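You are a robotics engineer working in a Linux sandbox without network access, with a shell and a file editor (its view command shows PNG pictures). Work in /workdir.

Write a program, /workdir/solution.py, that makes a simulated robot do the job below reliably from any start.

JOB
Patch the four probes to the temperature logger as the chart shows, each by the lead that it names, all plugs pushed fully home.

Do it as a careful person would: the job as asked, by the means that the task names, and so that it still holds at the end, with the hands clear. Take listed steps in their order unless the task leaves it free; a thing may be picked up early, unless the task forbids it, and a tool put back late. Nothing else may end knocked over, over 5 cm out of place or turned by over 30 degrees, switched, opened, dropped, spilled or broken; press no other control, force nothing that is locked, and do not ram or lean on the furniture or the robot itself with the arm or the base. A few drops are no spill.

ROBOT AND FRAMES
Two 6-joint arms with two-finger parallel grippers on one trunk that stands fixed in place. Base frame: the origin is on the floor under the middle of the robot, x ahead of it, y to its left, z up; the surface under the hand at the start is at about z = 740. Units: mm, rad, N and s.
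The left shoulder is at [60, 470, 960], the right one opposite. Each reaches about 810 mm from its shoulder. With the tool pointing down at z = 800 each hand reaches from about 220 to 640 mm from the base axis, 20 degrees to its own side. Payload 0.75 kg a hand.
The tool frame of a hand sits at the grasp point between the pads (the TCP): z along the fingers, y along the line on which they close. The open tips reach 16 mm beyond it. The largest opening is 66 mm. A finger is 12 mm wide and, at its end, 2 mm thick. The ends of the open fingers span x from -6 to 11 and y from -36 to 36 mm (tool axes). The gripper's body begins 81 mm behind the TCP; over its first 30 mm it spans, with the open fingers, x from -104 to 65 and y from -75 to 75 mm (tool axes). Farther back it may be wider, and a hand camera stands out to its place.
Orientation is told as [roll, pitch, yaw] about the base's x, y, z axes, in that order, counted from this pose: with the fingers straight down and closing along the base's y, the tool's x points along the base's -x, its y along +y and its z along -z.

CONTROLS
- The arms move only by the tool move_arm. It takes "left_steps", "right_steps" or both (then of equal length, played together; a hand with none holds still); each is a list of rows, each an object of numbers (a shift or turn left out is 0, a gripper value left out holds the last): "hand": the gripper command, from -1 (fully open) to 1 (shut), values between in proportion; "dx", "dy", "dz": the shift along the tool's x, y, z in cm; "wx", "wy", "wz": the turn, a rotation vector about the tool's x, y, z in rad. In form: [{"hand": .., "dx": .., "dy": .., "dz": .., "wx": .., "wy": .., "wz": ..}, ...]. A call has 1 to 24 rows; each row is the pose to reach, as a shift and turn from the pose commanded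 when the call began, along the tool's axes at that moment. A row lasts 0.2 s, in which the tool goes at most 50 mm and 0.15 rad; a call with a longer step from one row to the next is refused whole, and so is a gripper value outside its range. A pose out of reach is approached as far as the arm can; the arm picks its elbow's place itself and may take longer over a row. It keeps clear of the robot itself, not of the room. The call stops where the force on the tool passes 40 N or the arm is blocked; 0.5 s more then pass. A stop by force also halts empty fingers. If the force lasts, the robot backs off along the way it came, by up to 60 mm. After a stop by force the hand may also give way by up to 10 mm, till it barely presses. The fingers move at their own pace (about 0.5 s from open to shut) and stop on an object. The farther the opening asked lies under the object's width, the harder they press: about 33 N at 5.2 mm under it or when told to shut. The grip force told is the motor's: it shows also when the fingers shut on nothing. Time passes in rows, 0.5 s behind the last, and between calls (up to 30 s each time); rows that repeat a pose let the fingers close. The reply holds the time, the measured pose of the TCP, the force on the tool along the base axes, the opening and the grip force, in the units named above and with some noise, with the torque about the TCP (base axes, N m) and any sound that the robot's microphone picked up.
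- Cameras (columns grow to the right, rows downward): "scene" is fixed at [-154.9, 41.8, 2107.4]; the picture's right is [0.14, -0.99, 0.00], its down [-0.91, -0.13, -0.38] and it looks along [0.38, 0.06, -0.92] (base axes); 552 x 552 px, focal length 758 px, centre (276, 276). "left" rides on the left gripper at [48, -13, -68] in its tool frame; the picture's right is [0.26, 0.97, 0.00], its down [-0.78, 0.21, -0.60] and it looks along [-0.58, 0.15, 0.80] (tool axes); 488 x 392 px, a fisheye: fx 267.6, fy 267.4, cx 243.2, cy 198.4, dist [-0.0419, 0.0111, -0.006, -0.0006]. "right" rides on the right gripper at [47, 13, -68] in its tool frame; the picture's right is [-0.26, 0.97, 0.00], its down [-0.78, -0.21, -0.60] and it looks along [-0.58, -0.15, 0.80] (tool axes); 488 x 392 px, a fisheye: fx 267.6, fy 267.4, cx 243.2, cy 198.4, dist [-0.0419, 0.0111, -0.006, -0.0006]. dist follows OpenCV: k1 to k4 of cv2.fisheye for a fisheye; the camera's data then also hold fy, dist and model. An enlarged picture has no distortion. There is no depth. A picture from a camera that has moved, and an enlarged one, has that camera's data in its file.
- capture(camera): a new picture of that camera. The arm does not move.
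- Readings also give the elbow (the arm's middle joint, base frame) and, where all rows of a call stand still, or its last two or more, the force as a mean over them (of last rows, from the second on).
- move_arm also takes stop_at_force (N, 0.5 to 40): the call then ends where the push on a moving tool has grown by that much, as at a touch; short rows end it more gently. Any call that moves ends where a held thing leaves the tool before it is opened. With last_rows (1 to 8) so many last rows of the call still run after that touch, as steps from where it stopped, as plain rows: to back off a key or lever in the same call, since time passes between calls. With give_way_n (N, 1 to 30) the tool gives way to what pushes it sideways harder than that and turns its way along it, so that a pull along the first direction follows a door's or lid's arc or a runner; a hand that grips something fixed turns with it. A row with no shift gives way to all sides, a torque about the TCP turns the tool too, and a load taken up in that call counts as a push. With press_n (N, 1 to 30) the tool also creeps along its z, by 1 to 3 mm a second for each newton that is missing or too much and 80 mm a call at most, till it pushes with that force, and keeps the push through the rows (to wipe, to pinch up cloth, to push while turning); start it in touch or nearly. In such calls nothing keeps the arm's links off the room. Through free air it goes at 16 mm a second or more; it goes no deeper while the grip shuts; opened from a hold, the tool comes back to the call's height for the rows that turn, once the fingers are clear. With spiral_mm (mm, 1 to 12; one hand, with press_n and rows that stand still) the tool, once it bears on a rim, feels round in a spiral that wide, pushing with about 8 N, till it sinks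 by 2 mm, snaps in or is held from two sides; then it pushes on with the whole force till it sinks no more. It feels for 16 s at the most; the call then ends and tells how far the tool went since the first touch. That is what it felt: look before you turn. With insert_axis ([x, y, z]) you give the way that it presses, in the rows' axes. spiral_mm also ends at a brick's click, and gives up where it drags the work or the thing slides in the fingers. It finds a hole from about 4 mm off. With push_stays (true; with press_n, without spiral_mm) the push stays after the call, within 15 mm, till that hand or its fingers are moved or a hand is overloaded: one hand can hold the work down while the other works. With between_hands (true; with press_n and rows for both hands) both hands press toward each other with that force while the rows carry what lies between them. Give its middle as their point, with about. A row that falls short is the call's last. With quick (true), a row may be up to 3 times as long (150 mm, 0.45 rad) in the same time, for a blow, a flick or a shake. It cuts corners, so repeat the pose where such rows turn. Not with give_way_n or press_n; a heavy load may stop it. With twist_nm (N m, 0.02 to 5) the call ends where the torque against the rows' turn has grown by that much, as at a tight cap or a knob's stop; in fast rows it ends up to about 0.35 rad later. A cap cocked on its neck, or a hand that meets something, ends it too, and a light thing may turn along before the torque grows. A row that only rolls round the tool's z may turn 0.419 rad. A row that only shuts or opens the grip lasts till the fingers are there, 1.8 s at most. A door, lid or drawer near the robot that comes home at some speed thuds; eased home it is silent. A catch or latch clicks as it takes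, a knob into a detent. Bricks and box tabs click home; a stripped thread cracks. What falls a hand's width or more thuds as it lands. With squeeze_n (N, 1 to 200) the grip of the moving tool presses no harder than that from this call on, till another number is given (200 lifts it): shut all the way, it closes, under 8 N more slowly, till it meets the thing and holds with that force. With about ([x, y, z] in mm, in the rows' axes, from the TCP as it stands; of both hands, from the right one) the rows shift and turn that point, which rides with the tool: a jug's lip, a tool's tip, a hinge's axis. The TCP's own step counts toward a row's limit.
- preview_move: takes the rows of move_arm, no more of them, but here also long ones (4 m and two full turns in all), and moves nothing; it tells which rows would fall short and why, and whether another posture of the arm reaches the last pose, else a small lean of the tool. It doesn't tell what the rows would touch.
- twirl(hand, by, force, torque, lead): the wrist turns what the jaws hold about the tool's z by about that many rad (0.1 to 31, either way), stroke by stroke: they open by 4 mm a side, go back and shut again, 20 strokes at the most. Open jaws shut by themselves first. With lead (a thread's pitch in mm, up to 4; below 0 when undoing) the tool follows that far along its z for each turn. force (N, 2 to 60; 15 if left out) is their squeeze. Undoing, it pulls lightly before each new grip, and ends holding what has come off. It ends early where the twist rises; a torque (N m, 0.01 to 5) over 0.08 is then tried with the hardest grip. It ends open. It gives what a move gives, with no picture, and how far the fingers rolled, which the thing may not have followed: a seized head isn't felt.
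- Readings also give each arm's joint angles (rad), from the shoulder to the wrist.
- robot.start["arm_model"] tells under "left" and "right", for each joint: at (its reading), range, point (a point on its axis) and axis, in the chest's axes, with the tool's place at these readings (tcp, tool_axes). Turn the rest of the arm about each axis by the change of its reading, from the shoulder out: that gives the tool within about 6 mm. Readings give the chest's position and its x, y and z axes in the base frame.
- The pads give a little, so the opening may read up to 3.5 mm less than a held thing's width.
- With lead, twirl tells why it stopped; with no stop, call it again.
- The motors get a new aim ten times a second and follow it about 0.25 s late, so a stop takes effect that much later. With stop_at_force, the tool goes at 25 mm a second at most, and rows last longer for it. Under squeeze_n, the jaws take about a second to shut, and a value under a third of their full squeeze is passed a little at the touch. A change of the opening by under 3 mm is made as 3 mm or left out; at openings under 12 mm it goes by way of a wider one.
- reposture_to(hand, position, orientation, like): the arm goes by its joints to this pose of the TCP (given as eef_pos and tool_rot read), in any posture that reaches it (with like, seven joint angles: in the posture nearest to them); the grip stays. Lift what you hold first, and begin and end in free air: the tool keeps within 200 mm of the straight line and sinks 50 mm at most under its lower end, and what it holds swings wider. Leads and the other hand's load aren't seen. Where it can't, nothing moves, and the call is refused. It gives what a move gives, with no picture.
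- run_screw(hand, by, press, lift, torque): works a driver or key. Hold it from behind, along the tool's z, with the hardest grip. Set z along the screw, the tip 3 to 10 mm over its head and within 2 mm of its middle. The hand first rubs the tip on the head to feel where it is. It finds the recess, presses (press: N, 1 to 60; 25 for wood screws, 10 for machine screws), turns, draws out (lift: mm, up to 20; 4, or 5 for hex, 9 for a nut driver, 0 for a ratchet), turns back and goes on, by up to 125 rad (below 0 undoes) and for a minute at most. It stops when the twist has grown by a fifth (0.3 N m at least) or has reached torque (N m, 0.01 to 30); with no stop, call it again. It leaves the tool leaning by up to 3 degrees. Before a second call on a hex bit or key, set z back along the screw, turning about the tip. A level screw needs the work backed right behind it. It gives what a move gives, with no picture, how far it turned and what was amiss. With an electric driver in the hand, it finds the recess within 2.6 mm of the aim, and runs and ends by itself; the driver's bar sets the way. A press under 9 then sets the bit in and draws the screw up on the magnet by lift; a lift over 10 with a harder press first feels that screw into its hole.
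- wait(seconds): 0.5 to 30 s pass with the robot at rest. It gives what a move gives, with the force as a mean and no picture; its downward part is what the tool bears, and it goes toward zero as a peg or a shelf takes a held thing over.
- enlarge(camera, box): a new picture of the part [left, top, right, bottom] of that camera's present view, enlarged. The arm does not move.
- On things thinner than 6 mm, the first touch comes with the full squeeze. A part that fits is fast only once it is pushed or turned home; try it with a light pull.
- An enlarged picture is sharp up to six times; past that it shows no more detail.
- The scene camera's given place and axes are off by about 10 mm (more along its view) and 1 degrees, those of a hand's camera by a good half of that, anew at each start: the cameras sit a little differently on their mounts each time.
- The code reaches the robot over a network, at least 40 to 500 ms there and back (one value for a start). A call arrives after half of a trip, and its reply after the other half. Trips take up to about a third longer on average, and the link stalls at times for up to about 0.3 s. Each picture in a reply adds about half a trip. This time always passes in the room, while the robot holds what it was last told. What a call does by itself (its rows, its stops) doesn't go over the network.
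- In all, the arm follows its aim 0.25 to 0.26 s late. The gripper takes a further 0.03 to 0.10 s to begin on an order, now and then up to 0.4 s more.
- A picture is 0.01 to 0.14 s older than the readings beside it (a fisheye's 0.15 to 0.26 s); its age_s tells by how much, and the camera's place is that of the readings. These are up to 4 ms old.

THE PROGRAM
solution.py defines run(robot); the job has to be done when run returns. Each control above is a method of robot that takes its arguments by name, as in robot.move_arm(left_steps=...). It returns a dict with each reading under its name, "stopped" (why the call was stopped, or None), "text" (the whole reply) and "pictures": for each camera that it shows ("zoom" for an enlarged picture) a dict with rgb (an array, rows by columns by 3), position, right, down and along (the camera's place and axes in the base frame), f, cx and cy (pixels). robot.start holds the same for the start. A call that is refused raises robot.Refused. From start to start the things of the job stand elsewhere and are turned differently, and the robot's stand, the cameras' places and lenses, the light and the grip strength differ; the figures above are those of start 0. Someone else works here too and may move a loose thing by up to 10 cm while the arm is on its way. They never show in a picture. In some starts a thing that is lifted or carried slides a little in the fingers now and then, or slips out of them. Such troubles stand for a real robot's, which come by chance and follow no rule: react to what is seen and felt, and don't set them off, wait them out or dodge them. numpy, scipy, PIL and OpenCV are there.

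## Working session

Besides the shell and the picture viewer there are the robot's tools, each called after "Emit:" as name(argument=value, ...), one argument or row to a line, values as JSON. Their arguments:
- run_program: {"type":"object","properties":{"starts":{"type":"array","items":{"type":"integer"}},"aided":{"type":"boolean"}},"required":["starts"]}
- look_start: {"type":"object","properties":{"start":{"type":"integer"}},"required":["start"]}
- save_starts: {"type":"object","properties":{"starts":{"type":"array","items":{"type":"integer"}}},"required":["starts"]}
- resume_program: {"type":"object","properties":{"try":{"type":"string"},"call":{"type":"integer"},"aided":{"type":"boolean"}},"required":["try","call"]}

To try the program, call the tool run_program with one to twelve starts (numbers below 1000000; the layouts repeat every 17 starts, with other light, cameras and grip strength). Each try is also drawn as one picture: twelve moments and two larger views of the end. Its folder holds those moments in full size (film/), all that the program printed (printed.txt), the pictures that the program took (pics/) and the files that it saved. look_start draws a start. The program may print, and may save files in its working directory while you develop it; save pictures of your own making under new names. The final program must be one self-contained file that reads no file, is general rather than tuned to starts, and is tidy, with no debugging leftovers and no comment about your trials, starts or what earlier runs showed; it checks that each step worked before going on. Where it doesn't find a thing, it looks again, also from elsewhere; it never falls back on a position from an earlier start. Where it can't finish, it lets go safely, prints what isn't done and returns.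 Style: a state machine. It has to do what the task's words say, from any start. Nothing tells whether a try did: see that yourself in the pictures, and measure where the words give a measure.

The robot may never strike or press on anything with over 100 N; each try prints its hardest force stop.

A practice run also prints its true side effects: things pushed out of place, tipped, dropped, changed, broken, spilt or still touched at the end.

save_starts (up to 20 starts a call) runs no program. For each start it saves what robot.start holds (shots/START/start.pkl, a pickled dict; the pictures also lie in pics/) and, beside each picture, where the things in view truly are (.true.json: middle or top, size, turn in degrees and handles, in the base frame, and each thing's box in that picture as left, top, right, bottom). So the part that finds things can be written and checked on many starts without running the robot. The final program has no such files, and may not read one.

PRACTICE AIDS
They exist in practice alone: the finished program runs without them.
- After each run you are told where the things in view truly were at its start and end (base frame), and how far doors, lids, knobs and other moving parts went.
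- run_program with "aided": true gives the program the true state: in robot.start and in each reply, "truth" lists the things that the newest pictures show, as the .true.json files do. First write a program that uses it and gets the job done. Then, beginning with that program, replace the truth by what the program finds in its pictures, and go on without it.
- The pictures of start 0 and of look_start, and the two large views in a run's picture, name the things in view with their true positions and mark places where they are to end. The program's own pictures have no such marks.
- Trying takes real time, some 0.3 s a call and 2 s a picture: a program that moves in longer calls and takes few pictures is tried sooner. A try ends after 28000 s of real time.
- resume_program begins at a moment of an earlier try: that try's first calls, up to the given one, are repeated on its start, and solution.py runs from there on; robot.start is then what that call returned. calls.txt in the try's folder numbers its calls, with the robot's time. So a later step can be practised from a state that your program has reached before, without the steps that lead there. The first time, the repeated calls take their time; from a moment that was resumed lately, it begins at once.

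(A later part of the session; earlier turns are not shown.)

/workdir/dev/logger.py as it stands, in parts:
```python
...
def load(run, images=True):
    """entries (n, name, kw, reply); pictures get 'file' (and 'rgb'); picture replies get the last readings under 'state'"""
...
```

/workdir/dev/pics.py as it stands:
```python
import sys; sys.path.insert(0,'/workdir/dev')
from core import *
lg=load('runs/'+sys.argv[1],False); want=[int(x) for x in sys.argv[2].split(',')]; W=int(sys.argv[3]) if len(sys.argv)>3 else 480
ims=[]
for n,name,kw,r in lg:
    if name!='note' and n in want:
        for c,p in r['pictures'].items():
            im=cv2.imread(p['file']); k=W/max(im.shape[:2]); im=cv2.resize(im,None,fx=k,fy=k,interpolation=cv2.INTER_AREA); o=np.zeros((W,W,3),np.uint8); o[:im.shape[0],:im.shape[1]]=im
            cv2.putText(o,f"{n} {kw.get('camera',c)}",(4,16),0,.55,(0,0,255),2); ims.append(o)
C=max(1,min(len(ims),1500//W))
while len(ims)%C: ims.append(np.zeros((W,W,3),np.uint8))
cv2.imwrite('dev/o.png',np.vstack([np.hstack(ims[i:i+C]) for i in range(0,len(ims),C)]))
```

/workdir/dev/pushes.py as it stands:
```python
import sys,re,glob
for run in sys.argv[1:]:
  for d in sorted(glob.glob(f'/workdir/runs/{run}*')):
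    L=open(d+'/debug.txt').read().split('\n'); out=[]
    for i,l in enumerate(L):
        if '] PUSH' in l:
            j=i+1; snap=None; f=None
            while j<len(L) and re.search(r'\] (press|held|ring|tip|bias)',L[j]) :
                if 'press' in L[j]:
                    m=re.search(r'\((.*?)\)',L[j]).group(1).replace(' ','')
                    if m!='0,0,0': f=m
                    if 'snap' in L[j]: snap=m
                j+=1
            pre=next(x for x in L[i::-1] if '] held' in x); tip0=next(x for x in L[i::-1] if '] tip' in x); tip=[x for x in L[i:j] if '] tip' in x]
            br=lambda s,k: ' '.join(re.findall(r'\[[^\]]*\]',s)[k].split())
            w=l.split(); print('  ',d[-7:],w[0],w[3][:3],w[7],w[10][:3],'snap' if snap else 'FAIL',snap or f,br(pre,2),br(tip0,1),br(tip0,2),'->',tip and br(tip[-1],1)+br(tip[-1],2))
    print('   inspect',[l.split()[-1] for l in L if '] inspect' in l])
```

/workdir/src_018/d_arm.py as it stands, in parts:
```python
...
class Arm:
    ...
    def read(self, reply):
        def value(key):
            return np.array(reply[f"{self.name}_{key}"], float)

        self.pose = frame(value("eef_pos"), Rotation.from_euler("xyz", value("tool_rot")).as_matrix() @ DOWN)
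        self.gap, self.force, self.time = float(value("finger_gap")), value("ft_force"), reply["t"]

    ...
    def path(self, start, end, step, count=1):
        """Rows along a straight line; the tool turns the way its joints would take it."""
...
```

Emit:
run_program(
  starts=[13,0,5,11,6,15],
  aided=true,
)

```text
start 13: the program ran to its end; ended at 1147 s after 879 calls; force stops 1, the hardest at 40 N; side effects: none; picture: runs/019_start13/film.png
truly, at the start (base frame, mm): yellow lead middle [510.0, 249.0, 744.0]; yellow plug middle [566.0, 514.0, 747.0], turned 155.0 degrees; yellow plug middle [433.0, -10.0, 747.0], turned -107.0 degrees; red lead middle [357.0, 141.0, 743.0]; red plug middle [351.0, 410.0, 747.0], turned -158.0 degrees; red plug middle [364.0, -129.0, 747.0], turned -132.0 degrees; blue lead middle [417.0, 48.0, 743.0]; blue plug middle [438.0, 317.0, 747.0], turned -18.0 degrees; blue plug middle [397.0, -221.0, 747.0], turned -134.0 degrees; green lead middle [460.0, 117.0, 743.0]; green plug middle [480.0, 386.0, 747.0], turned -119.0 degrees; green plug middle [439.0, -152.0, 747.0], turned 71.0 degrees
truly, at the end (base frame, mm): yellow lead middle [494.0, 199.0, 773.0]; yellow plug middle [567.0, 409.0, 785.0], turned -133.0 degrees; yellow plug middle [568.0, 7.0, 785.0], turned -91.0 degrees; red lead middle [453.0, 270.0, 768.0]; red plug middle [565.0, 369.0, 757.0], turned 76.0 degrees; red plug middle [568.0, 119.0, 785.0], turned 95.0 degrees; blue lead middle [457.0, 118.0, 758.0]; blue plug middle [568.0, 297.0, 785.0], turned -123.0 degrees; blue plug middle [568.0, -49.0, 785.0], turned -89.0 degrees; green lead middle [436.0, 166.0, 760.0]; green plug middle [568.0, 241.0, 785.0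], turned 167.0 degrees; green plug middle [567.0, 63.0, 785.0], turned 87.0 degrees
chart: probe 1 - yellow - CH 3, probe 2 - red - CH 1, probe 3 - blue - CH 4, probe 4 - green - CH 2
align: the green plug for socket 2 of the logger does not line up with its socket
push: the blue plug for socket 4 of the logger did not go home
align: the blue plug for socket 4 of the logger does not line up with its socket
align: the blue plug for socket 4 of the logger does not line up with its socket
align: the red plug for socket 1 of the logger does not line up with its socket
align: the red plug for socket 1 of the logger does not line up with its socket
inspect: the yellow plug for socket 1 of the probe box is not home
inspect: the blue plug for socket 3 of the probe box is not home
push: the blue plug for socket 3 of the probe box did not go home
inspect: the red plug for socket 2 of the probe box is not home
approach: the red plug for socket 2 of the probe box is no longer where it was
approach: the red plug for socket 2 of the probe box is no longer where it was
approach: the red plug for socket 2 of the probe box is no longer where it was
approach: the red plug for socket 2 of the probe box is no longer where it was
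approach: the red plug for socket 2 of the probe box is no longer where it was
approach: the red plug for socket 2 of the probe box is no longer where it was
approach: the red plug for socket 2 of the probe box is no longer where it was
approach: the red plug for socket 2 of the probe box is no longer where it was
approach: the red plug for socket 2 of the probe box is no longer where it was
approach: the red plug for socket 2 of the probe box is no longer where it was
inspect: the green plug for socket 4 of the probe box is not home
push: the green plug for socket 4 of the probe box did not go home
not done: the red plug for socket 2 of the probe box

start 0: the program ran to its end; ended at 699 s after 539 calls; force stops 0; side effects: none; picture: runs/019_start0/film.png
truly, at the start (base frame, mm): yellow lead middle [466.0, 97.0, 744.0]; yellow plug middle [449.0, 367.0, 747.0], turned -80.0 degrees; yellow plug middle [476.0, -172.0, 747.0], turned 49.0 degrees; red lead middle [267.0, 88.0, 743.0]; red plug middle [263.0, 357.0, 747.0], turned -158.0 degrees; red plug middle [272.0, -182.0, 747.0], turned -133.0 degrees; blue lead middle [453.0, 17.0, 743.0]; blue plug middle [475.0, 284.0, 747.0], turned -24.0 degrees; blue plug middle [432.0, -250.0, 747.0], turned -84.0 degrees; green lead middle [358.0, 237.0, 743.0]; green plug middle [396.0, 504.0, 747.0], turned -116.0 degrees; green plug middle [321.0, -30.0, 747.0], turned -84.0 degrees
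truly, at the end (base frame, mm): yellow lead middle [376.0, 155.0, 763.0]; yellow plug middle [468.0, 359.0, 785.0], turned 79.0 degrees; yellow plug middle [467.0, -43.0, 786.0], turned 5.0 degrees; red lead middle [336.0, 198.0, 762.0]; red plug middle [467.0, 303.0, 785.0], turned -170.0 degrees; red plug middle [468.0, 69.0, 785.0], turned -86.0 degrees; blue lead middle [358.0, 67.0, 758.0]; blue plug middle [468.0, 247.0, 785.0], turned 93.0 degrees; blue plug middle [468.0, -99.0, 786.0], turned 7.0 degrees; green lead middle [333.0, 118.0, 761.0]; green plug middle [468.0, 191.0, 785.0], turned 103.0 degrees; green plug middle [467.0, 13.0, 786.0], turned -73.0 degrees
chart: probe 1 - yellow - CH 3, probe 2 - red - CH 1, probe 3 - blue - CH 4, probe 4 - green - CH 2
grip: the fingers did not close on the blue plug for socket 3 of the probe box alone
grip: the fingers did not close on the blue plug for socket 3 of the probe box alone
grip: the fingers did not close on the blue plug for socket 3 of the probe box alone
grip: the fingers did not close on the blue plug for socket 3 of the probe box alone
grip: the fingers did not close on the blue plug for socket 3 of the probe box alone
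push: the yellow plug for socket 1 of the probe box did not go home
push: the yellow plug for socket 1 of the probe box did not go home
all eight plugs are home

start 5: the program ran to its end; ended at 462 s after 382 calls; force stops 0; side effects: none; picture: runs/019_start5/film.png
truly, at the start (base frame, mm): yellow lead middle [411.0, 170.0, 743.0]; yellow plug middle [342.0, 432.0, 747.0], turned -44.0 degrees; yellow plug middle [468.0, -92.0, 747.0], turned -30.0 degrees; red lead middle [268.0, 173.0, 743.0]; red plug middle [252.0, 442.0, 747.0], turned -156.0 degrees; red plug middle [285.0, -97.0, 747.0], turned -130.0 degrees; blue lead middle [410.0, 115.0, 744.0]; blue plug middle [418.0, 380.0, 747.0], turned -110.0 degrees; blue plug middle [388.0, -151.0, 747.0], turned 174.0 degrees; green lead middle [386.0, 55.0, 744.0]; green plug middle [353.0, 322.0, 747.0], turned 14.0 degrees; green plug middle [418.0, -211.0, 747.0], turned -106.0 degrees; patch chart middle [720.0, 179.0, 903.0], turned -85.0 degrees
truly, at the end (base frame, mm): yellow lead middle [375.0, 102.0, 761.0]; yellow plug middle [467.0, 308.0, 785.0], turned -151.0 degrees; yellow plug middle [467.0, -93.0, 786.0], turned -34.0 degrees; red lead middle [337.0, 148.0, 762.0]; red plug middle [468.0, 253.0, 785.0], turned -113.0 degrees; red plug middle [468.0, 19.0, 786.0], turned -72.0 degrees; blue lead middle [365.0, 28.0, 759.0]; blue plug middle [468.0, 197.0, 785.0], turned 95.0 degrees; blue plug middle [467.0, -149.0, 786.0], turned -7.0 degrees; green lead middle [333.0, 67.0, 760.0]; green plug middle [468.0, 141.0, 785.0], turned -95.0 degrees; green plug middle [467.0, -37.0, 786.0], turned -36.0 degrees
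chart: probe 1 - yellow - CH 3, probe 2 - red - CH 1, probe 3 - blue - CH 4, probe 4 - green - CH 2
push: the red plug for socket 1 of the logger did not go home
all eight plugs are home

start 11: the program ran to its end; ended at 892 s after 501 calls; force stops 0; side effects: none; picture: runs/019_start11/film.png
truly, at the start (base frame, mm): yellow lead middle [400.0, 233.0, 743.0]; yellow plug middle [404.0, 502.0, 747.0], turned -7.0 degrees; yellow plug middle [395.0, -37.0, 747.0], turned 18.0 degrees; red lead middle [211.0, 91.0, 743.0]; red plug middle [212.0, 360.0, 747.0], turned -160.0 degrees; red plug middle [209.0, -179.0, 747.0], turned -134.0 degrees; blue lead middle [305.0, -50.0, 744.0]; blue plug middle [383.0, 209.0, 749.0], turned -24.0 degrees; blue plug middle [251.0, -315.0, 747.0], turned 153.0 degrees; green lead middle [351.0, 147.0, 743.0]; green plug middle [381.0, 414.0, 747.0], turned 6.0 degrees; green plug middle [326.0, -122.0, 747.0], turned -119.0 degrees; patch chart middle [674.0, 124.0, 903.0], turned -85.0 degrees
truly, at the end (base frame, mm): yellow lead middle [325.0, 107.0, 762.0]; yellow plug middle [418.0, 309.0, 785.0], turned -154.0 degrees; yellow plug middle [418.0, -93.0, 785.0], turned -10.0 degrees; red lead middle [287.0, 148.0, 762.0]; red plug middle [418.0, 253.0, 785.0], turned -139.0 degrees; red plug middle [418.0, 19.0, 786.0], turned -22.0 degrees; blue lead middle [308.0, 18.0, 760.0]; blue plug middle [418.0, 197.0, 785.0], turned -74.0 degrees; blue plug middle [418.0, -149.0, 785.0], turned 26.0 degrees; green lead middle [283.0, 65.0, 758.0]; green plug middle [418.0, 141.0, 785.0], turned -126.0 degrees; green plug middle [418.0, -37.0, 785.0], turned 25.0 degrees
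chart: probe 1 - yellow - CH 3, probe 2 - red - CH 1, probe 3 - blue - CH 4, probe 4 - green - CH 2
grip: the fingers did not close on the red plug for socket 1 of the logger alone
grip: the fingers did not close on the red plug for socket 1 of the logger alone
grip: the fingers did not close on the red plug for socket 1 of the logger alone
grip: the fingers did not close on the red plug for socket 1 of the logger alone
grip: the fingers did not close on the red plug for socket 1 of the logger alone
grip: the fingers did not close on the red plug for socket 1 of the logger alone
grip: the fingers did not close on the red plug for socket 1 of the logger alone
all eight plugs are home

start 6: the program ran to its end; ended at 605 s after 480 calls; force stops 1, the hardest at 42 N; side effects: none; picture: runs/019_start6/film.png
truly, at the start (base frame, mm): yellow lead middle [513.0, 185.0, 743.0]; yellow plug middle [527.0, 454.0, 747.0], turned -33.0 degrees; yellow plug middle [498.0, -84.0, 747.0], turned -40.0 degrees; red lead middle [361.0, 181.0, 743.0]; red plug middle [413.0, 446.0, 747.0], turned 180.0 degrees; red plug middle [309.0, -84.0, 747.0], turned -14.0 degrees; blue lead middle [374.0, 78.0, 743.0]; blue plug middle [371.0, 347.0, 747.0], turned -90.0 degrees; blue plug middle [377.0, -192.0, 747.0], turned 28.0 degrees; green lead middle [270.0, 25.0, 743.0]; green plug middle [272.0, 295.0, 747.0], turned -109.0 degrees; green plug middle [267.0, -245.0, 747.0], turned -77.0 degrees
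truly, at the end (base frame, mm): yellow lead middle [428.0, 156.0, 760.0]; yellow plug middle [517.0, 359.0, 786.0], turned 174.0 degrees; yellow plug middle [517.0, -43.0, 786.0], turned -40.0 degrees; red lead middle [390.0, 188.0, 762.0]; red plug middle [518.0, 303.0, 785.0], turned 168.0 degrees; red plug middle [517.0, 69.0, 786.0], turned -5.0 degrees; blue lead middle [408.0, 69.0, 759.0]; blue plug middle [518.0, 247.0, 786.0], turned -174.0 degrees; blue plug middle [517.0, -99.0, 786.0], turned 5.0 degrees; green lead middle [383.0, 116.0, 759.0]; green plug middle [518.0, 191.0, 785.0], turned 55.0 degrees; green plug middle [518.0, 13.0, 785.0], turned -88.0 degrees
chart: probe 1 - yellow - CH 3, probe 2 - red - CH 1, probe 3 - blue - CH 4, probe 4 - green - CH 2
push: the green plug for socket 2 of the logger did not go home
push: the green plug for socket 2 of the logger did not go home
all eight plugs are home

start 15: the program ran to its end; ended at 476 s after 409 calls; force stops 0; side effects: none; picture: runs/019_start15/film.png
truly, at the start (base frame, mm): yellow lead middle [401.0, 117.0, 743.0]; yellow plug middle [362.0, 384.0, 747.0], turned 1.0 degrees; yellow plug middle [440.0, -150.0, 747.0], turned 30.0 degrees; red lead middle [341.0, -120.0, 743.0]; red plug middle [296.0, 146.0, 747.0], turned 102.0 degrees; red plug middle [383.0, -385.0, 747.0], turned -84.0 degrees; blue lead middle [460.0, -32.0, 743.0]; blue plug middle [451.0, 238.0, 747.0], turned 63.0 degrees; blue plug middle [469.0, -301.0, 747.0], turned 129.0 degrees; green lead middle [347.0, -20.0, 743.0]; green plug middle [309.0, 240.0, 747.0], turned -121.0 degrees; green plug middle [353.0, -277.0, 747.0], turned -100.0 degrees
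truly, at the end (base frame, mm): yellow lead middle [376.0, 54.0, 763.0]; yellow plug middle [467.0, 258.0, 785.0], turned -151.0 degrees; yellow plug middle [467.0, -143.0, 786.0], turned 6.0 degrees; red lead middle [337.0, 97.0, 761.0]; red plug middle [467.0, 203.0, 785.0], turned -136.0 degrees; red plug middle [468.0, -31.0, 786.0], turned 2.0 degrees; blue lead middle [358.0, -31.0, 758.0]; blue plug middle [468.0, 147.0, 785.0], turned 76.0 degrees; blue plug middle [467.0, -199.0, 786.0], turned 8.0 degrees; green lead middle [336.0, -5.0, 759.0]; green plug middle [467.0, 91.0, 785.0], turned -145.0 degrees; green plug middle [468.0, -87.0, 786.0], turned 15.0 degrees
chart: probe 1 - yellow - CH 3, probe 2 - red - CH 1, probe 3 - blue - CH 4, probe 4 - green - CH 2
push: the red plug for socket 2 of the probe box did not go home
all eight plugs are home
```

```bash
cd /workdir && grep -E "SETBACK|\] (LAY_DOWN|RELEASE|REGRIP|inspect|SURVEY|INSPECT)|pop" runs/019_start13/debug.txt | sed -E 's/ plug for socket / /; s/ of the (probe box|logger)/ \1/' | cut -c1-130
```

```text
[41] SURVEY None
[68] LAY_DOWN the yellow 3 logger
[76] LAY_DOWN the yellow 1 probe box
[81] SURVEY None
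[129] RELEASE the yellow 1 probe box
[133] LAY_DOWN the yellow 3 logger
[138] SURVEY None
[175] RELEASE the yellow 3 logger
[178] SURVEY None
[223] RELEASE the green 4 probe box
[227] LAY_DOWN the green 2 logger
[232] SURVEY None
[260] SETBACK the green 2 logger does not line up with its socket
[279] RELEASE the green 2 logger
[282] SURVEY None
[328] RELEASE the blue 3 probe box
[347] SETBACK the blue 4 logger did not go home
[362] SETBACK the blue 4 logger does not line up with its socket
[375] SETBACK the blue 4 logger does not line up with its socket
[393] RELEASE the blue 4 logger
[396] SURVEY None
[442] RELEASE the red 2 probe box
[446] LAY_DOWN the red 1 logger
[451] SURVEY None
[479] SETBACK the red 1 logger does not line up with its socket
[492] SETBACK the red 1 logger does not line up with its socket
[511] RELEASE the red 1 logger
[514] SURVEY None
[514] INSPECT None
[516] inspect the yellow 1 probe box None
[518] inspect the red 2 probe box 9.93
[520] inspect the blue 3 probe box 9.1
[520] REGRIP the blue 3 probe box
[542] SETBACK the blue 3 probe box did not go home
[545] press 1.68 (-8, 0, 0) [-5.5 -8.1 -2. ] [ 3.3 -1.4  0.4] pop None
[564] RELEASE the blue 3 probe box
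[567] SURVEY None
[586] LAY_DOWN the yellow 1 probe box
[591] SURVEY None
[608] LAY_DOWN the yellow 1 probe box
[613] SURVEY None
[648] RELEASE the yellow 1 probe box
[651] SURVEY None
[651] INSPECT None
[653] inspect the yellow 1 probe box 9.85
[655] inspect the red 2 probe box None
[657] inspect the blue 3 probe box 10.03
[659] inspect the green 4 probe box 9.23
[661] inspect the red 1 logger 9.81
[663] inspect the green 2 logger 9.27
[666] inspect the yellow 3 logger 9.52
[668] inspect the blue 4 logger 9.67
[669] SURVEY None
[681] SETBACK the red 2 probe box is no longer where it was
[684] SURVEY None
[696] SETBACK the red 2 probe box is no longer where it was
[699] SURVEY None
[708] SETBACK the red 2 probe box is no longer where it was
[711] SURVEY None
[723] SETBACK the red 2 probe box is no longer where it was
[726] SURVEY None
[735] SETBACK the red 2 probe box is no longer where it was
[738] SURVEY None
[750] SETBACK the red 2 probe box is no longer where it was
[753] SURVEY None
[762] SETBACK the red 2 probe box is no longer where it was
[765] SURVEY None
[777] SETBACK the red 2 probe box is no longer where it was
[780] SURVEY None
[789] SETBACK the red 2 probe box is no longer where it was
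[792] SURVEY None
[804] SETBACK the red 2 probe box is no longer where it was
[807] SURVEY None
[807] INSPECT None
[809] inspect the yellow 1 probe box 9.88
[811] inspect the blue 3 probe box 9.93
[813] inspect the green 4 probe box 9.18
[813] REGRIP the green 4 probe box
[836] SETBACK the green 4 probe box did not go home
[839] press 3.42 (-8, 0, 0) [ 0.6 -0.3  0.1] [ 6.6 -0.7  2.2] pop None
[860] RELEASE the green 4 probe box
[863] SURVEY None
[863] INSPECT None
[865] inspect the yellow 1 probe box 9.8
[867] inspect the blue 3 probe box 9.8
[869] inspect the green 4 probe box 9.88
[871] inspect the red 1 logger 9.79
[873] inspect the green 2 logger 9.21
[876] inspect the yellow 3 logger 9.48
[878] inspect the blue 4 logger 9.57
```

```bash
cd /workdir && python3 dev/pushes.py 019 | cut -c1-200 | head -70
```

```text
   _start0 [201] yel 1 pro FAIL 10,0,0 [-6. 2. 6.2] [-2. -0.3 -1.2] [ 0.3 0.1 -0.4] -> []
   _start0 [219] yel 1 pro FAIL 10,0,0 [-6. 2. 6.1] [-4.6 -0.1 0.3] [ 0.2 -0.3 -0.1] -> []
   _start0 [237] yel 1 pro snap 13,0,0 [-5.9 2.1 6.1] [-4.5 0.1 0.1] [ 0.4 -0.3 -0.2] -> []
   _start0 [273] yel 3 log snap 19,0,-4 [-0.8 3.6 18.4] [-4.7 -0.3 -0. ] [-0. 0.4 -0.1] -> []
   _start0 [323] gre 4 pro snap 13,0,0 [-1.3 4.6 18.4] [-5. -0.2 -0.8] [ 0.4 -0.2 -0.1] -> []
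   _start0 [367] gre 2 log snap 16,0,0 [ 2.6 5.9 15.2] [-0.8 -0.4 1.4] [0.4 0.3 0.2] -> []
   _start0 [417] red 2 pro snap 10,0,0 [-2. 4.8 17.8] [-2.1 -0.2 0.5] [0. 0.1 0.4] -> []
   _start0 [438] red 1 log snap 13,0,0 [ 0.2 5.9 19.6] [-3.1 -1. -1. ] [-0.4 0.1 0. ] -> []
   _start0 [488] blu 3 pro snap 13,0,0 [-9.3 1.1 16.3] [-3.9 0.4 0.3] [ 0.3 -0.7 0.1] -> []
   _start0 [510] blu 4 log snap 16,0,0 [-0.6 6.7 14.9] [-2. -1.2 -0.4] [-0.4 -0. -0.1] -> []
   inspect ['9.78', '9.31', '9.86', '9.78', '9.95', '9.89', '9.76', '9.97']
   start11 [81] yel 1 pro snap 13,0,0 [-1.9 4.3 20. ] [-5.6 0.6 -0.6] [ 0.1 0.1 -0.1] -> []
   start11 [123] yel 3 log snap 13,0,0 [-1.1 3.9 23.3] [-4.1 -0.6 0.1] [-0.1 -0.3 0.2] -> []
   start11 [170] blu 3 pro snap 16,0,0 [-3.8 3.3 20.3] [-2.7 -0.8 0.3] [-0.1 -0.5 -0. ] -> []
   start11 [193] blu 4 log snap 13,0,0 [ 0.9 4. 22.4] [-2.6 0.4 0.2] [ 0.1 -0.2 0.3] -> []
   start11 [240] gre 4 pro snap 16,0,0 [-3.2 3.5 19.6] [-5.5 0.1 0. ] [ 0.3 -0.1 0.1] -> []
   start11 [261] gre 2 log snap 16,0,0 [ 1.5 3.9 21.9] [-4.2 -0.2 0.5] [-0.2 0. -0.3] -> []
   start11 [351] red 2 pro snap 16,0,0 [-1.7 2.3 19.8] [-4.4 -0.8 0.1] [-0.6 -0.3 -0.3] -> []
   start11 [472] red 1 log snap 16,0,0 [-3.3 0.8 17.3] [-1.9 1.7 0.2] [ 0.5 -0.1 0.3] -> []
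   inspect ['9.82', '9.98', '9.97', '9.87', '9.99', '9.87', '9.67', '10.0']
   start13 [122] yel 1 pro snap 13,0,0 [-0.2 3.9 20.8] [-1.4 0. -0. ] [-0.2 -0. -0.2] -> []
   start13 [168] yel 3 log snap 13,0,0 [ 2.3 3.1 25.9] [-3.8 0.4 0.5] [ 0. 0. -0.3] -> []
   start13 [217] gre 4 pro snap 10,0,0 [-1.9 3.3 20.9] [0.9 1.5 0.1] [ 0.1 -0.6 -0.5] -> []
   start13 [272] gre 2 log snap 13,0,0 [-3.4 4.2 21.6] [-3.7 -0.6 0.1] [-0.1 -0.5 -0.1] -> []
   start13 [321] blu 3 pro snap 13,0,0 [-1.5 4.8 21.1] [-3.9 0. -0.2] [-0.3 0.1 0.1] -> []
   start13 [341] blu 4 log FAIL 10,0,0 [-0.5 5.4 17.4] [-4. 0.3 -0.3] [-0.2 0.4 -0.1] -> []
   start13 [386] blu 4 log snap 13,0,0 [-0.6 5.3 17.2] [-6. 0.4 -0.3] [0.1 0.1 0.1] -> []
   start13 [435] red 2 pro snap 13,0,0 [-0.8 4.8 19.3] [-2.6 0.1 0.3] [-0.2 -0.3 -0.3] -> []
   start13 [505] red 1 log snap 10,0,0 [-0.6 3.6 20.8] [-1.1 -0.4 0.2] [ 0.4 -0.4 -0.1] -> []
   start13 [525] blu 3 pro FAIL 30,0,0 [-4.9 2.2 22.1] [10.1 0.1 0.1] [ 0.6 -1.4 0.4] -> []
   start13 [556] blu 3 pro snap 16,0,0 [-4.1 2.4 22.2] [-4.9 0.7 0.2] [ 0.1 -0. 0.3] -> []
   start13 [641] yel 1 pro snap 13,0,0 [ 2.2 3.8 20.1] [-1. -0.2 0. ] [-0.3 -0.2 -0. ] -> []
   start13 [818] gre 4 pro FAIL 30,0,0 [-2.4 0.6 19.9] [10. -0.1 -0.8] [-0.2 0.7 -0. ] -> []
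   start13 [853] gre 4 pro snap 13,0,0 [-2. 0.2 21.8] [-3.7 0.3 0.6] [ 0.1 -0.2 0.1] -> []
   inspect ['None', '9.93', '9.1', '9.85', 'None', '10.03', '9.23', '9.81', '9.27', '9.52', '9.67', '9.88', '9.93', '9.18', '9.8', '9.8', '9.88', '9.79', '9.21', '9.48', '9.57']
   start15 [130] blu 3 pro snap 13,0,0 [-1. 3.6 19.7] [-2.2 -0.2 0.2] [-0.1 -0.1 0.1] -> []
   start15 [150] blu 4 log snap 13,0,0 [-1.7 3.8 20.4] [-4.1 0.3 0.5] [-0.2 0.2 0.2] -> []
   start15 [197] yel 1 pro snap 16,0,0 [-0.9 4.1 18.3] [-3.8 0. 0.5] [-0.1 0.1 0.1] -> []
   start15 [218] yel 3 log snap 16,0,0 [-0. 3.3 19.6] [-4.5 0.6 -0.1] [-0.1 -0.4 0.2] -> []
   start15 [270] gre 4 pro snap 13,0,0 [-1.4 4.8 18.4] [-2.1 -0.3 0.4] [ 0.2 -0.4 -0.1] -> []
   start15 [292] gre 2 log snap 13,0,0 [-1.4 4. 22. ] [-3.1 -1.7 -1. ] [-0.2 0.1 -0.2] -> []
   start15 [341] red 2 pro FAIL 10,0,0 [-1.2 4.6 19.5] [-2.1 -0.6 0.7] [-0. -0.3 0.1] -> []
   start15 [360] red 2 pro snap 13,0,0 [-1.2 4.7 19.2] [-3.5 -0.5 0.2] [-0.2 -0. 0. ] -> []
   start15 [380] red 1 log snap 16,0,0 [-1.9 4.1 19.8] [-4.9 -0.2 -0.1] [-0.1 -0.1 0. ] -> []
   inspect ['9.85', '10.02', '9.95', '10.01', '9.96', '10.03', '9.83', '9.99']
   _start5 [101] yel 1 pro snap 16,0,0 [-1.5 4.5 17.5] [-4.9 -0.3 -0. ] [-0. 0.1 0.2] -> []
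   _start5 [122] yel 3 log snap 19,0,-4 [-3.1 3. 19. ] [-5.1 0.4 0.2] [ 0.4 0.4 -0.2] -> []
   _start5 [176] gre 4 pro snap 16,0,0 [-1.2 4.8 17.9] [-4.3 -0.9 -0. ] [-0.1 0.2 0.3] -> []
   _start5 [199] gre 2 log snap 13,0,0 [-1.3 3.9 17.5] [-0.9 1.3 1.3] [ 0.6 -0.5 0. ] -> []
   _start5 [246] blu 3 pro snap 13,0,0 [ 0.1 3.4 19.4] [-5. -0. -0.1] [ 0.2 -0.4 0.2] -> []
   _start5 [266] blu 4 log snap 13,0,0 [-1.3 4.8 19.8] [-4.5 -0. 0.5] [0.1 0.2 0.2] -> []
   _start5 [313] red 2 pro snap 16,0,0 [-1.6 4.8 18.6] [-4.4 -0.1 0.5] [-0. 0. 0.1] -> []
   _start5 [336] red 1 log FAIL 10,0,0 [-1.6 4.9 18.9] [-1.6 0.2 1.8] [ 0.3 -0.2 0.1] -> []
   _start5 [353] red 1 log snap 16,0,0 [-1.8 4.8 18.7] [-4.9 0.6 -0.5] [ 0. 0.4 -0.2] -> []
   inspect ['9.7', '9.93', '9.97', '9.87', '10.04', '10.0', '9.7', '10.07']
   _start6 [108] yel 1 pro snap 13,0,0 [-2.7 4.1 19.3] [-4.6 -0.1 -0.2] [ 0.4 -0.1 -0.5] -> []
   _start6 [150] yel 3 log snap 16,0,0 [-2.3 3.3 15.6] [-4.3 0.3 0.3] [-0. 0.5 -0. ] -> []
   _start6 [198] gre 4 pro snap 13,0,0 [-3.4 3.4 15.2] [-5.9 0.7 -0.5] [-0.1 0.3 0.1] -> []
   _start6 [218] gre 2 log FAIL 10,0,0 [-2.4 4.6 16.6] [-4.3 -0.3 0.4] [-0.7 -0.3 0.2] -> []
   _start6 [239] gre 2 log FAIL 16,0,0 [-1.9 5.5 12.3] [-2.3 0.7 1.4] [-0.1 0.3 -0.4] -> []
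   _start6 [285] gre 2 log snap 13,0,0 [-1.3 3.2 19.2] [-2.8 0.3 -0.9] [ 0.3 -0.1 0.2] -> []
   _start6 [334] red 2 pro snap 13,0,0 [-6.9 2.9 21.1] [-3. -0.4 -0.5] [-0.1 -0.3 -0.2] -> []
   _start6 [378] red 1 log snap 18,0,0 [-0.4 3.7 22. ] [-4. -0.8 -0.1] [-0.1 -0.1 -0.4] -> []
   _start6 [431] blu 3 pro snap 13,0,0 [-5.1 3. 21. ] [-4. -0.2 -1.9] [0. 0.3 0.1] -> []
   _start6 [451] blu 4 log snap 16,0,0 [-3.3 3.3 18.7] [-4.5 0.7 -0. ] [-0.1 0.2 0.2] -> []
   inspect ['9.96', '9.99', '10.12', '9.89', '9.79', '9.65', '9.78', '10.05']
```

```bash
cd /workdir && cat > dev/heard.py <<'E'
import sys,glob; sys.path.insert(0,'/workdir/dev')
from logger import load
for d in sorted(glob.glob(f'/workdir/runs/{sys.argv[1]}*')):
    states=[(int(l.split(']')[0][1:]),l.split('] ')[1].strip()) for l in open(d+'/debug.txt') if l.split('] ')[-1][:3].isupper() and 'SETBACK' not in l and l[0]=='[']
    for n,name,kw,r in load(d,False):
        if name!='note' and (r.get('heard') and 'snap' not in str(r['heard']) or r.get('stopped')):
            print(d[14:],n,r.get('heard'),(r.get('stopped') or '')[:70],'|',[s for k,s in states if k<n][-1][:60])
E
python3 dev/heard.py 019; sed -n '/^\[194\]/,/^\[237\]/p' runs/019_start0/debug.txt | grep -vE "found|held" | cut -c1-150 | head -60
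```

```text
019_start13 214 pop  | tip [-8.1  8.5 -0.4
019_start13 541 None stopped in row 2 (left hand): the force on the tool passed its limit a | PUSH the blue plug for socket 3 of the probe box
019_start13 545 pop  | RECOVER the blue plug for socket 3 of the probe box
019_start13 587 pop  | LAY_DOWN the yellow plug for socket 1 of the probe box
019_start13 839 pop  | RECOVER the green plug for socket 4 of the probe box
019_start6 245 None stopped in row 4 (right hand): the force on the tool passed its limit  | PUSH the green plug for socket 2 of the logger
```

```bash
cd /workdir && python3 - <<'E'
import re
L=open('runs/019_start0/debug.txt').read().split('\n')
for l in L:
    m=re.match(r'\[(\d+)\]',l)
    if m and 194<=int(m[1])<=243 and 'found' not in l: print(l[:150])
E
python3 dev/pics.py 019_start13 185,207,210,212,215,217 480
```

```text
[195] held [-7.2  0.5 17.4] [-6.2  1.7  6.2] 0.02 12.9
[195] ring [-0.1 -0.  -0. ] 0.77 69
[195] tip [-15.    2.2   0.4] [-0.2  0.4  0.6] F [-6.7  1.6  0.7]
[197] held [-7.1  0.4 17.3] [-6.1  1.8  6.3] 0.02 12.9
[197] ring [ 0.1 -0.   0.2] 0.87 70
[197] tip [-8.1 -0.4 -0.3] [-0.2  0.4  0. ] F [-5.5  1.   2.6]
[199] held [-7.1  0.4 17.2] [-6.   1.9  6.3] 0.02 12.9
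[199] ring [ 0.3 -0.   0.4] 0.89 66
[199] tip [-6.4  0.9 -2.1] [ 0.3  0.1 -0.4] F [-6.3  2.8  1.9]
[201] held [-7.   0.4 17.1] [-6.   2.   6.2] 0.01 12.9
[201] ring [-0.3  0.5 -0.2] 0.86 51
[201] tip [-2.  -0.3 -1.2] [ 0.3  0.1 -0.4] F [-6.1  2.2  1.7]
[201] PUSH the yellow plug for socket 1 of the probe box
[202] press 3.0 (1, 0, 0) [ 0.4 -1.1 -0.5] [-9.9  1.5  4.7] None None
[203] press 3.4 (3, 0, 0) [ 0.5 -1.1 -0.6] [-9.8 -0.2  7.3] None None
[204] press 3.49 (6, 0, 0) [ 0.6 -1.1 -0.7] [-15.2   1.5   6.7] None None
[205] press 3.58 (10, 0, 0) [ 0.7 -1.1 -0.7] [-19.5   1.1   5.9] None None
[206] press 0.68 (0, 0, 0) [ 0.4 -1.  -0.5] [ 1.2 -1.   0.1] None None
[207] held [-7.   0.3 17. ] [-5.9  2.   6.2] 0.01 12.9
[207] ring [ 0.  -0.2 -0. ] 0.85 47
[207] tip [ 0.3 -0.8 -0.4] [ 0.5  0.3 -0.2] F [ 1.2 -1.   0.1]
[207] SETBACK the yellow plug for socket 1 of the probe box did not go home
[207] RECOVER the yellow plug for socket 1 of the probe box
[208] press -4.69 (-2, 0, 0) [-8.  -0.9 -2.1] [ 6.5 -1.8 -3.9] None None
[209] press -18 (0, 0, 0) [-17.3   0.2  -3.4] [ 6.5 -1.3 -4.1] None None
[209] LIFT None
[209] BRING None
[210] held [-6.9  0.4 17. ] [-5.8  2.1  6.7] 0.01 12.9
[211] ALIGN the yellow plug for socket 1 of the probe box
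[213] held [-7.2  0.4 17.4] [-6.1  1.7  6. ] 0.01 12.9
[213] ring [-0.2 -0.3 -0.2] 1.0 78
[213] tip [-18.3  -2.3   5.2] [-0.4 -1.3 -0.1] F [1.  0.6 3.5]
[215] held [-7.1  0.4 17.3] [-6.1  1.8  6.3] 0.01 12.9
[215] ring [-0.   0.5  0.1] 0.91 76
[215] tip [-17.   -0.4   2.1] [0.7 0.3 0.4] F [-6.3  1.8  1.1]
[217] held [-7.   0.4 17.2] [-6.   1.9  6.2] 0.01 12.9
[217] ring [-0.  -0.2  0. ] 0.87 69
[217] tip [-8.1 -1.2  0.4] [ 0.1 -0.2 -0.4] F [-5.9  1.5  1.3]
[219] held [-7.   0.3 17.1] [-6.   2.   6.1] 0.01 12.9
[219] ring [ 0.1 -0.   0.2] 0.86 51
[219] tip [-4.6 -0.1  0.3] [ 0.2 -0.3 -0.1] F [-5.4  1.2  1.1]
[219] PUSH the yellow plug for socket 1 of the probe box
[220] press 3.0 (1, 0, 0) [ 1.1  0.2 -0.2] [-11.6   1.6   5.5] None None
[221] press 4.1 (3, 0, 0) [ 1.2  0.1 -0.3] [-12.    2.3   7.1] None None
[222] press 4.21 (6, 0, 0) [ 1.2  0.1 -0.4] [-18.9   2.3   5.6] None None
[223] press 4.18 (10, 0, 0) [ 1.4  0.1 -0.4] [-18.7   1.2   6.5] None None
[224] press 1.38 (0, 0, 0) [ 1.2  0.1 -0.2] [-0.2  0.4  6.2] None None
[225] held [-6.9  0.3 16.8] [-5.8  2.3  6.4] 0.01 12.9
[225] ring [0.1 0.  0.1] 0.83 42
[225] tip [ 1.   0.  -0.2] [-0.   0.7  0.1] F [-0.2  0.4  6.2]
[225] SETBACK the yellow plug for socket 1 of the probe box did not go home
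[225] RECOVER the yellow plug for socket 1 of the probe box
[226] press -4.01 (-2, 0, 0) [-5.3  0.4 -3.6] [ 6.1 -1.6 -3.9] None None
[227] press -18 (0, 0, 0) [-15.2   2.   -3. ] [ 7.  -1.4 -2.9] None None
[227] LIFT None
[227] BRING None
[228] held [-6.9  0.3 17. ] [-5.9  2.1  6.4] 0.01 12.9
[229] ALIGN the yellow plug for socket 1 of the probe box
[231] held [-7.   0.3 17.1] [-5.9  2.   6.5] 0.01 12.9
[231] ring [-0.4 -0.4 -0.5] 0.93 87
[231] tip [-18.9  -2.5   5.2] [-0.6 -0.2  0.2] F [1.4 0.2 2.2]
[233] held [-7.   0.3 17.1] [-6.   2.   6.4] 0.01 12.9
[233] ring [0.  0.1 0.1] 0.92 77
[233] tip [-15.6  -0.5   1.6] [ 0.4 -0.1  0. ] F [-4.8  2.2  2.1]
[235] held [-7.   0.3 17.1] [-5.9  2.   6.3] 0.01 12.9
[235] ring [0.3 0.1 0.4] 0.97 70
[235] tip [-8.8 -0.7  0.1] [ 1.  -0.5  0. ] F [-6.3  1.9  0.5]
[237] held [-7.   0.3 16.9] [-5.9  2.1  6.1] 0.0 12.9
[237] ring [-0.1  0.1 -0.1] 0.87 52
[237] tip [-4.5  0.1  0.1] [ 0.4 -0.3 -0.2] F [-5.8  1.9  1.7]
[237] PUSH the yellow plug for socket 1 of the probe box
[238] press 3.0 (1, 0, 0) [ 1.3 -0.4  0.3] [-10.3   1.2   5.6] None None
[239] press 4.3 (3, 0, 0) [ 2.7 -0.6  0.4] [-12.1   1.8   2.7] None None
[240] press 5.66 (6, 0, 0) [ 4.  -0.5  0.5] [-14.9   2.1   2.4] None None
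[241] press 7.01 (10, 0, 0) [ 4.7 -0.4  0.7] [-16.5   1.3   1.6] None None
[242] press 7.73 (13, 0, 0) [ 8.9 -0.6  0.5] [-16.8   1.4  -1.1] snap None
[243] press 8.9 (0, 0, 0) [ 9.3 -0.5  0.6] [ 0.1 -0.3 -2.6] None None
```

View /workdir/dev/o.png

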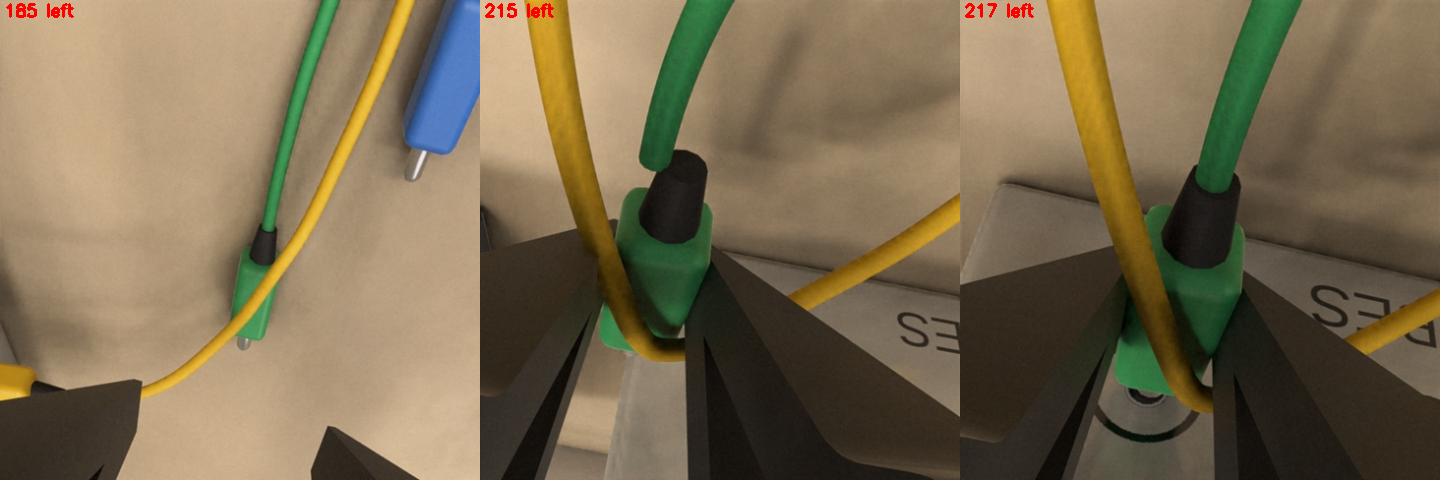

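```bash
cd /workdir && python3 - <<'E'
import re
L=open('runs/019_start13/debug.txt').read().split('\n')
for l in L:
    m=re.match(r'\[(\d+)\]',l)
    if m and (183<=int(m[1])<=216 or 572<=int(m[1])<=590) and not re.search('found|lying|ring|off',l): print(l[:150])
E
python3 dev/pics.py 019_start13 180,181,187,206,207,209,211,213,569,574,577,584 370
```

```text
[183] seen [('r', 1, array([356., 410., 752.])), ('r', -1, array([ 382., -146.,  758.])), ('b', 1, array([443., 317., 752.])), ('b', -1, array([ 415.,
[183] APPROACH None
[186] grip [-2.5  0.  -0.2] [ -0.    0.  -22.9] 25.0 4.31 105.0
[187] GRIP the green plug for socket 4 of the probe box
[192] at [0.6 3.7 1.3] [-3.1  0.5  2.8]
[193] gap 12.8
[193] APPROACH the green plug for socket 4 of the probe box
[196] grip [-2.5  0.  -3.9] [ -0.    0.  -22.9] 25.0 0.0 168.59
[197] GRIP the green plug for socket 2 of the logger
[202] at [-0.2  2.1 -2. ] [1.4 2.2 4.4]
[203] gap 12.8
[203] LIFT the green plug for socket 2 of the logger
[204] BRING the green plug for socket 2 of the logger
[205] held [-3.6  0.3 15.9] [-2.1  3.1 21.2] -0.02 12.8
[206] held [-4.8 -0.2 13. ] [-1.4  6.1 16.2] 0.01 12.8
[207] ALIGN the green plug for socket 4 of the probe box
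[209] held [-3.2  0.3 15.3] [-1.6  3.5 21.6] -0.03 12.8
[209] tip [-17.   18.8   3.2] [0.8 0.5 2.2] F [1.6 4.6 3.2]
[211] held [-3.3  0.4 15.4] [-1.6  3.4 21.6] -0.03 12.8
[211] tip [-12.2  10.1  -1.2] [0.5 0.5 1.1] F [-8.7 12.6  1.3]
[213] held [-3.3  0.5 15.6] [-1.8  3.3 21.5] -0.02 12.8
[213] tip [-8.1  8.5 -0.4] [0.3 0.  1.3] F [-8.6 14.4  1.2]
[215] held [-3.2  0.4 15.4] [-1.6  3.4 21.8] -0.04 12.8
[215] tip [-17.3 -41.2   2.4] [-1.4 -0.2 -4.4] F [-7.4  3.3  0.9]
[572] seen [('y', 1, array([520., 376., 752.]))]
[572] APPROACH None
[575] grip [-2.5  0.4  1.8] [  0.  -11.5 -22.9] 26.39 11.32 67.38
[576] GRIP the yellow plug for socket 1 of the probe box
[581] pre [ 1.2 -5.1 -5.8] [-5.4 -0.5  8.1]
[583] at [-0.  -6.1 -5. ] [-5.9 -1.2 12.1]
[584] gap 13.2
[584] LIFT the yellow plug for socket 1 of the probe box
[585] BRING the yellow plug for socket 1 of the probe box
[586] held [-1.3  1.1 27.1] [-4.2 -7.1 25.7] -0.08 13.2
[586] LAY_DOWN the yellow plug for socket 1 of the probe box
[588] laid [484.6 388.1 749. ] [-2.5 -0.6  4.7]
```

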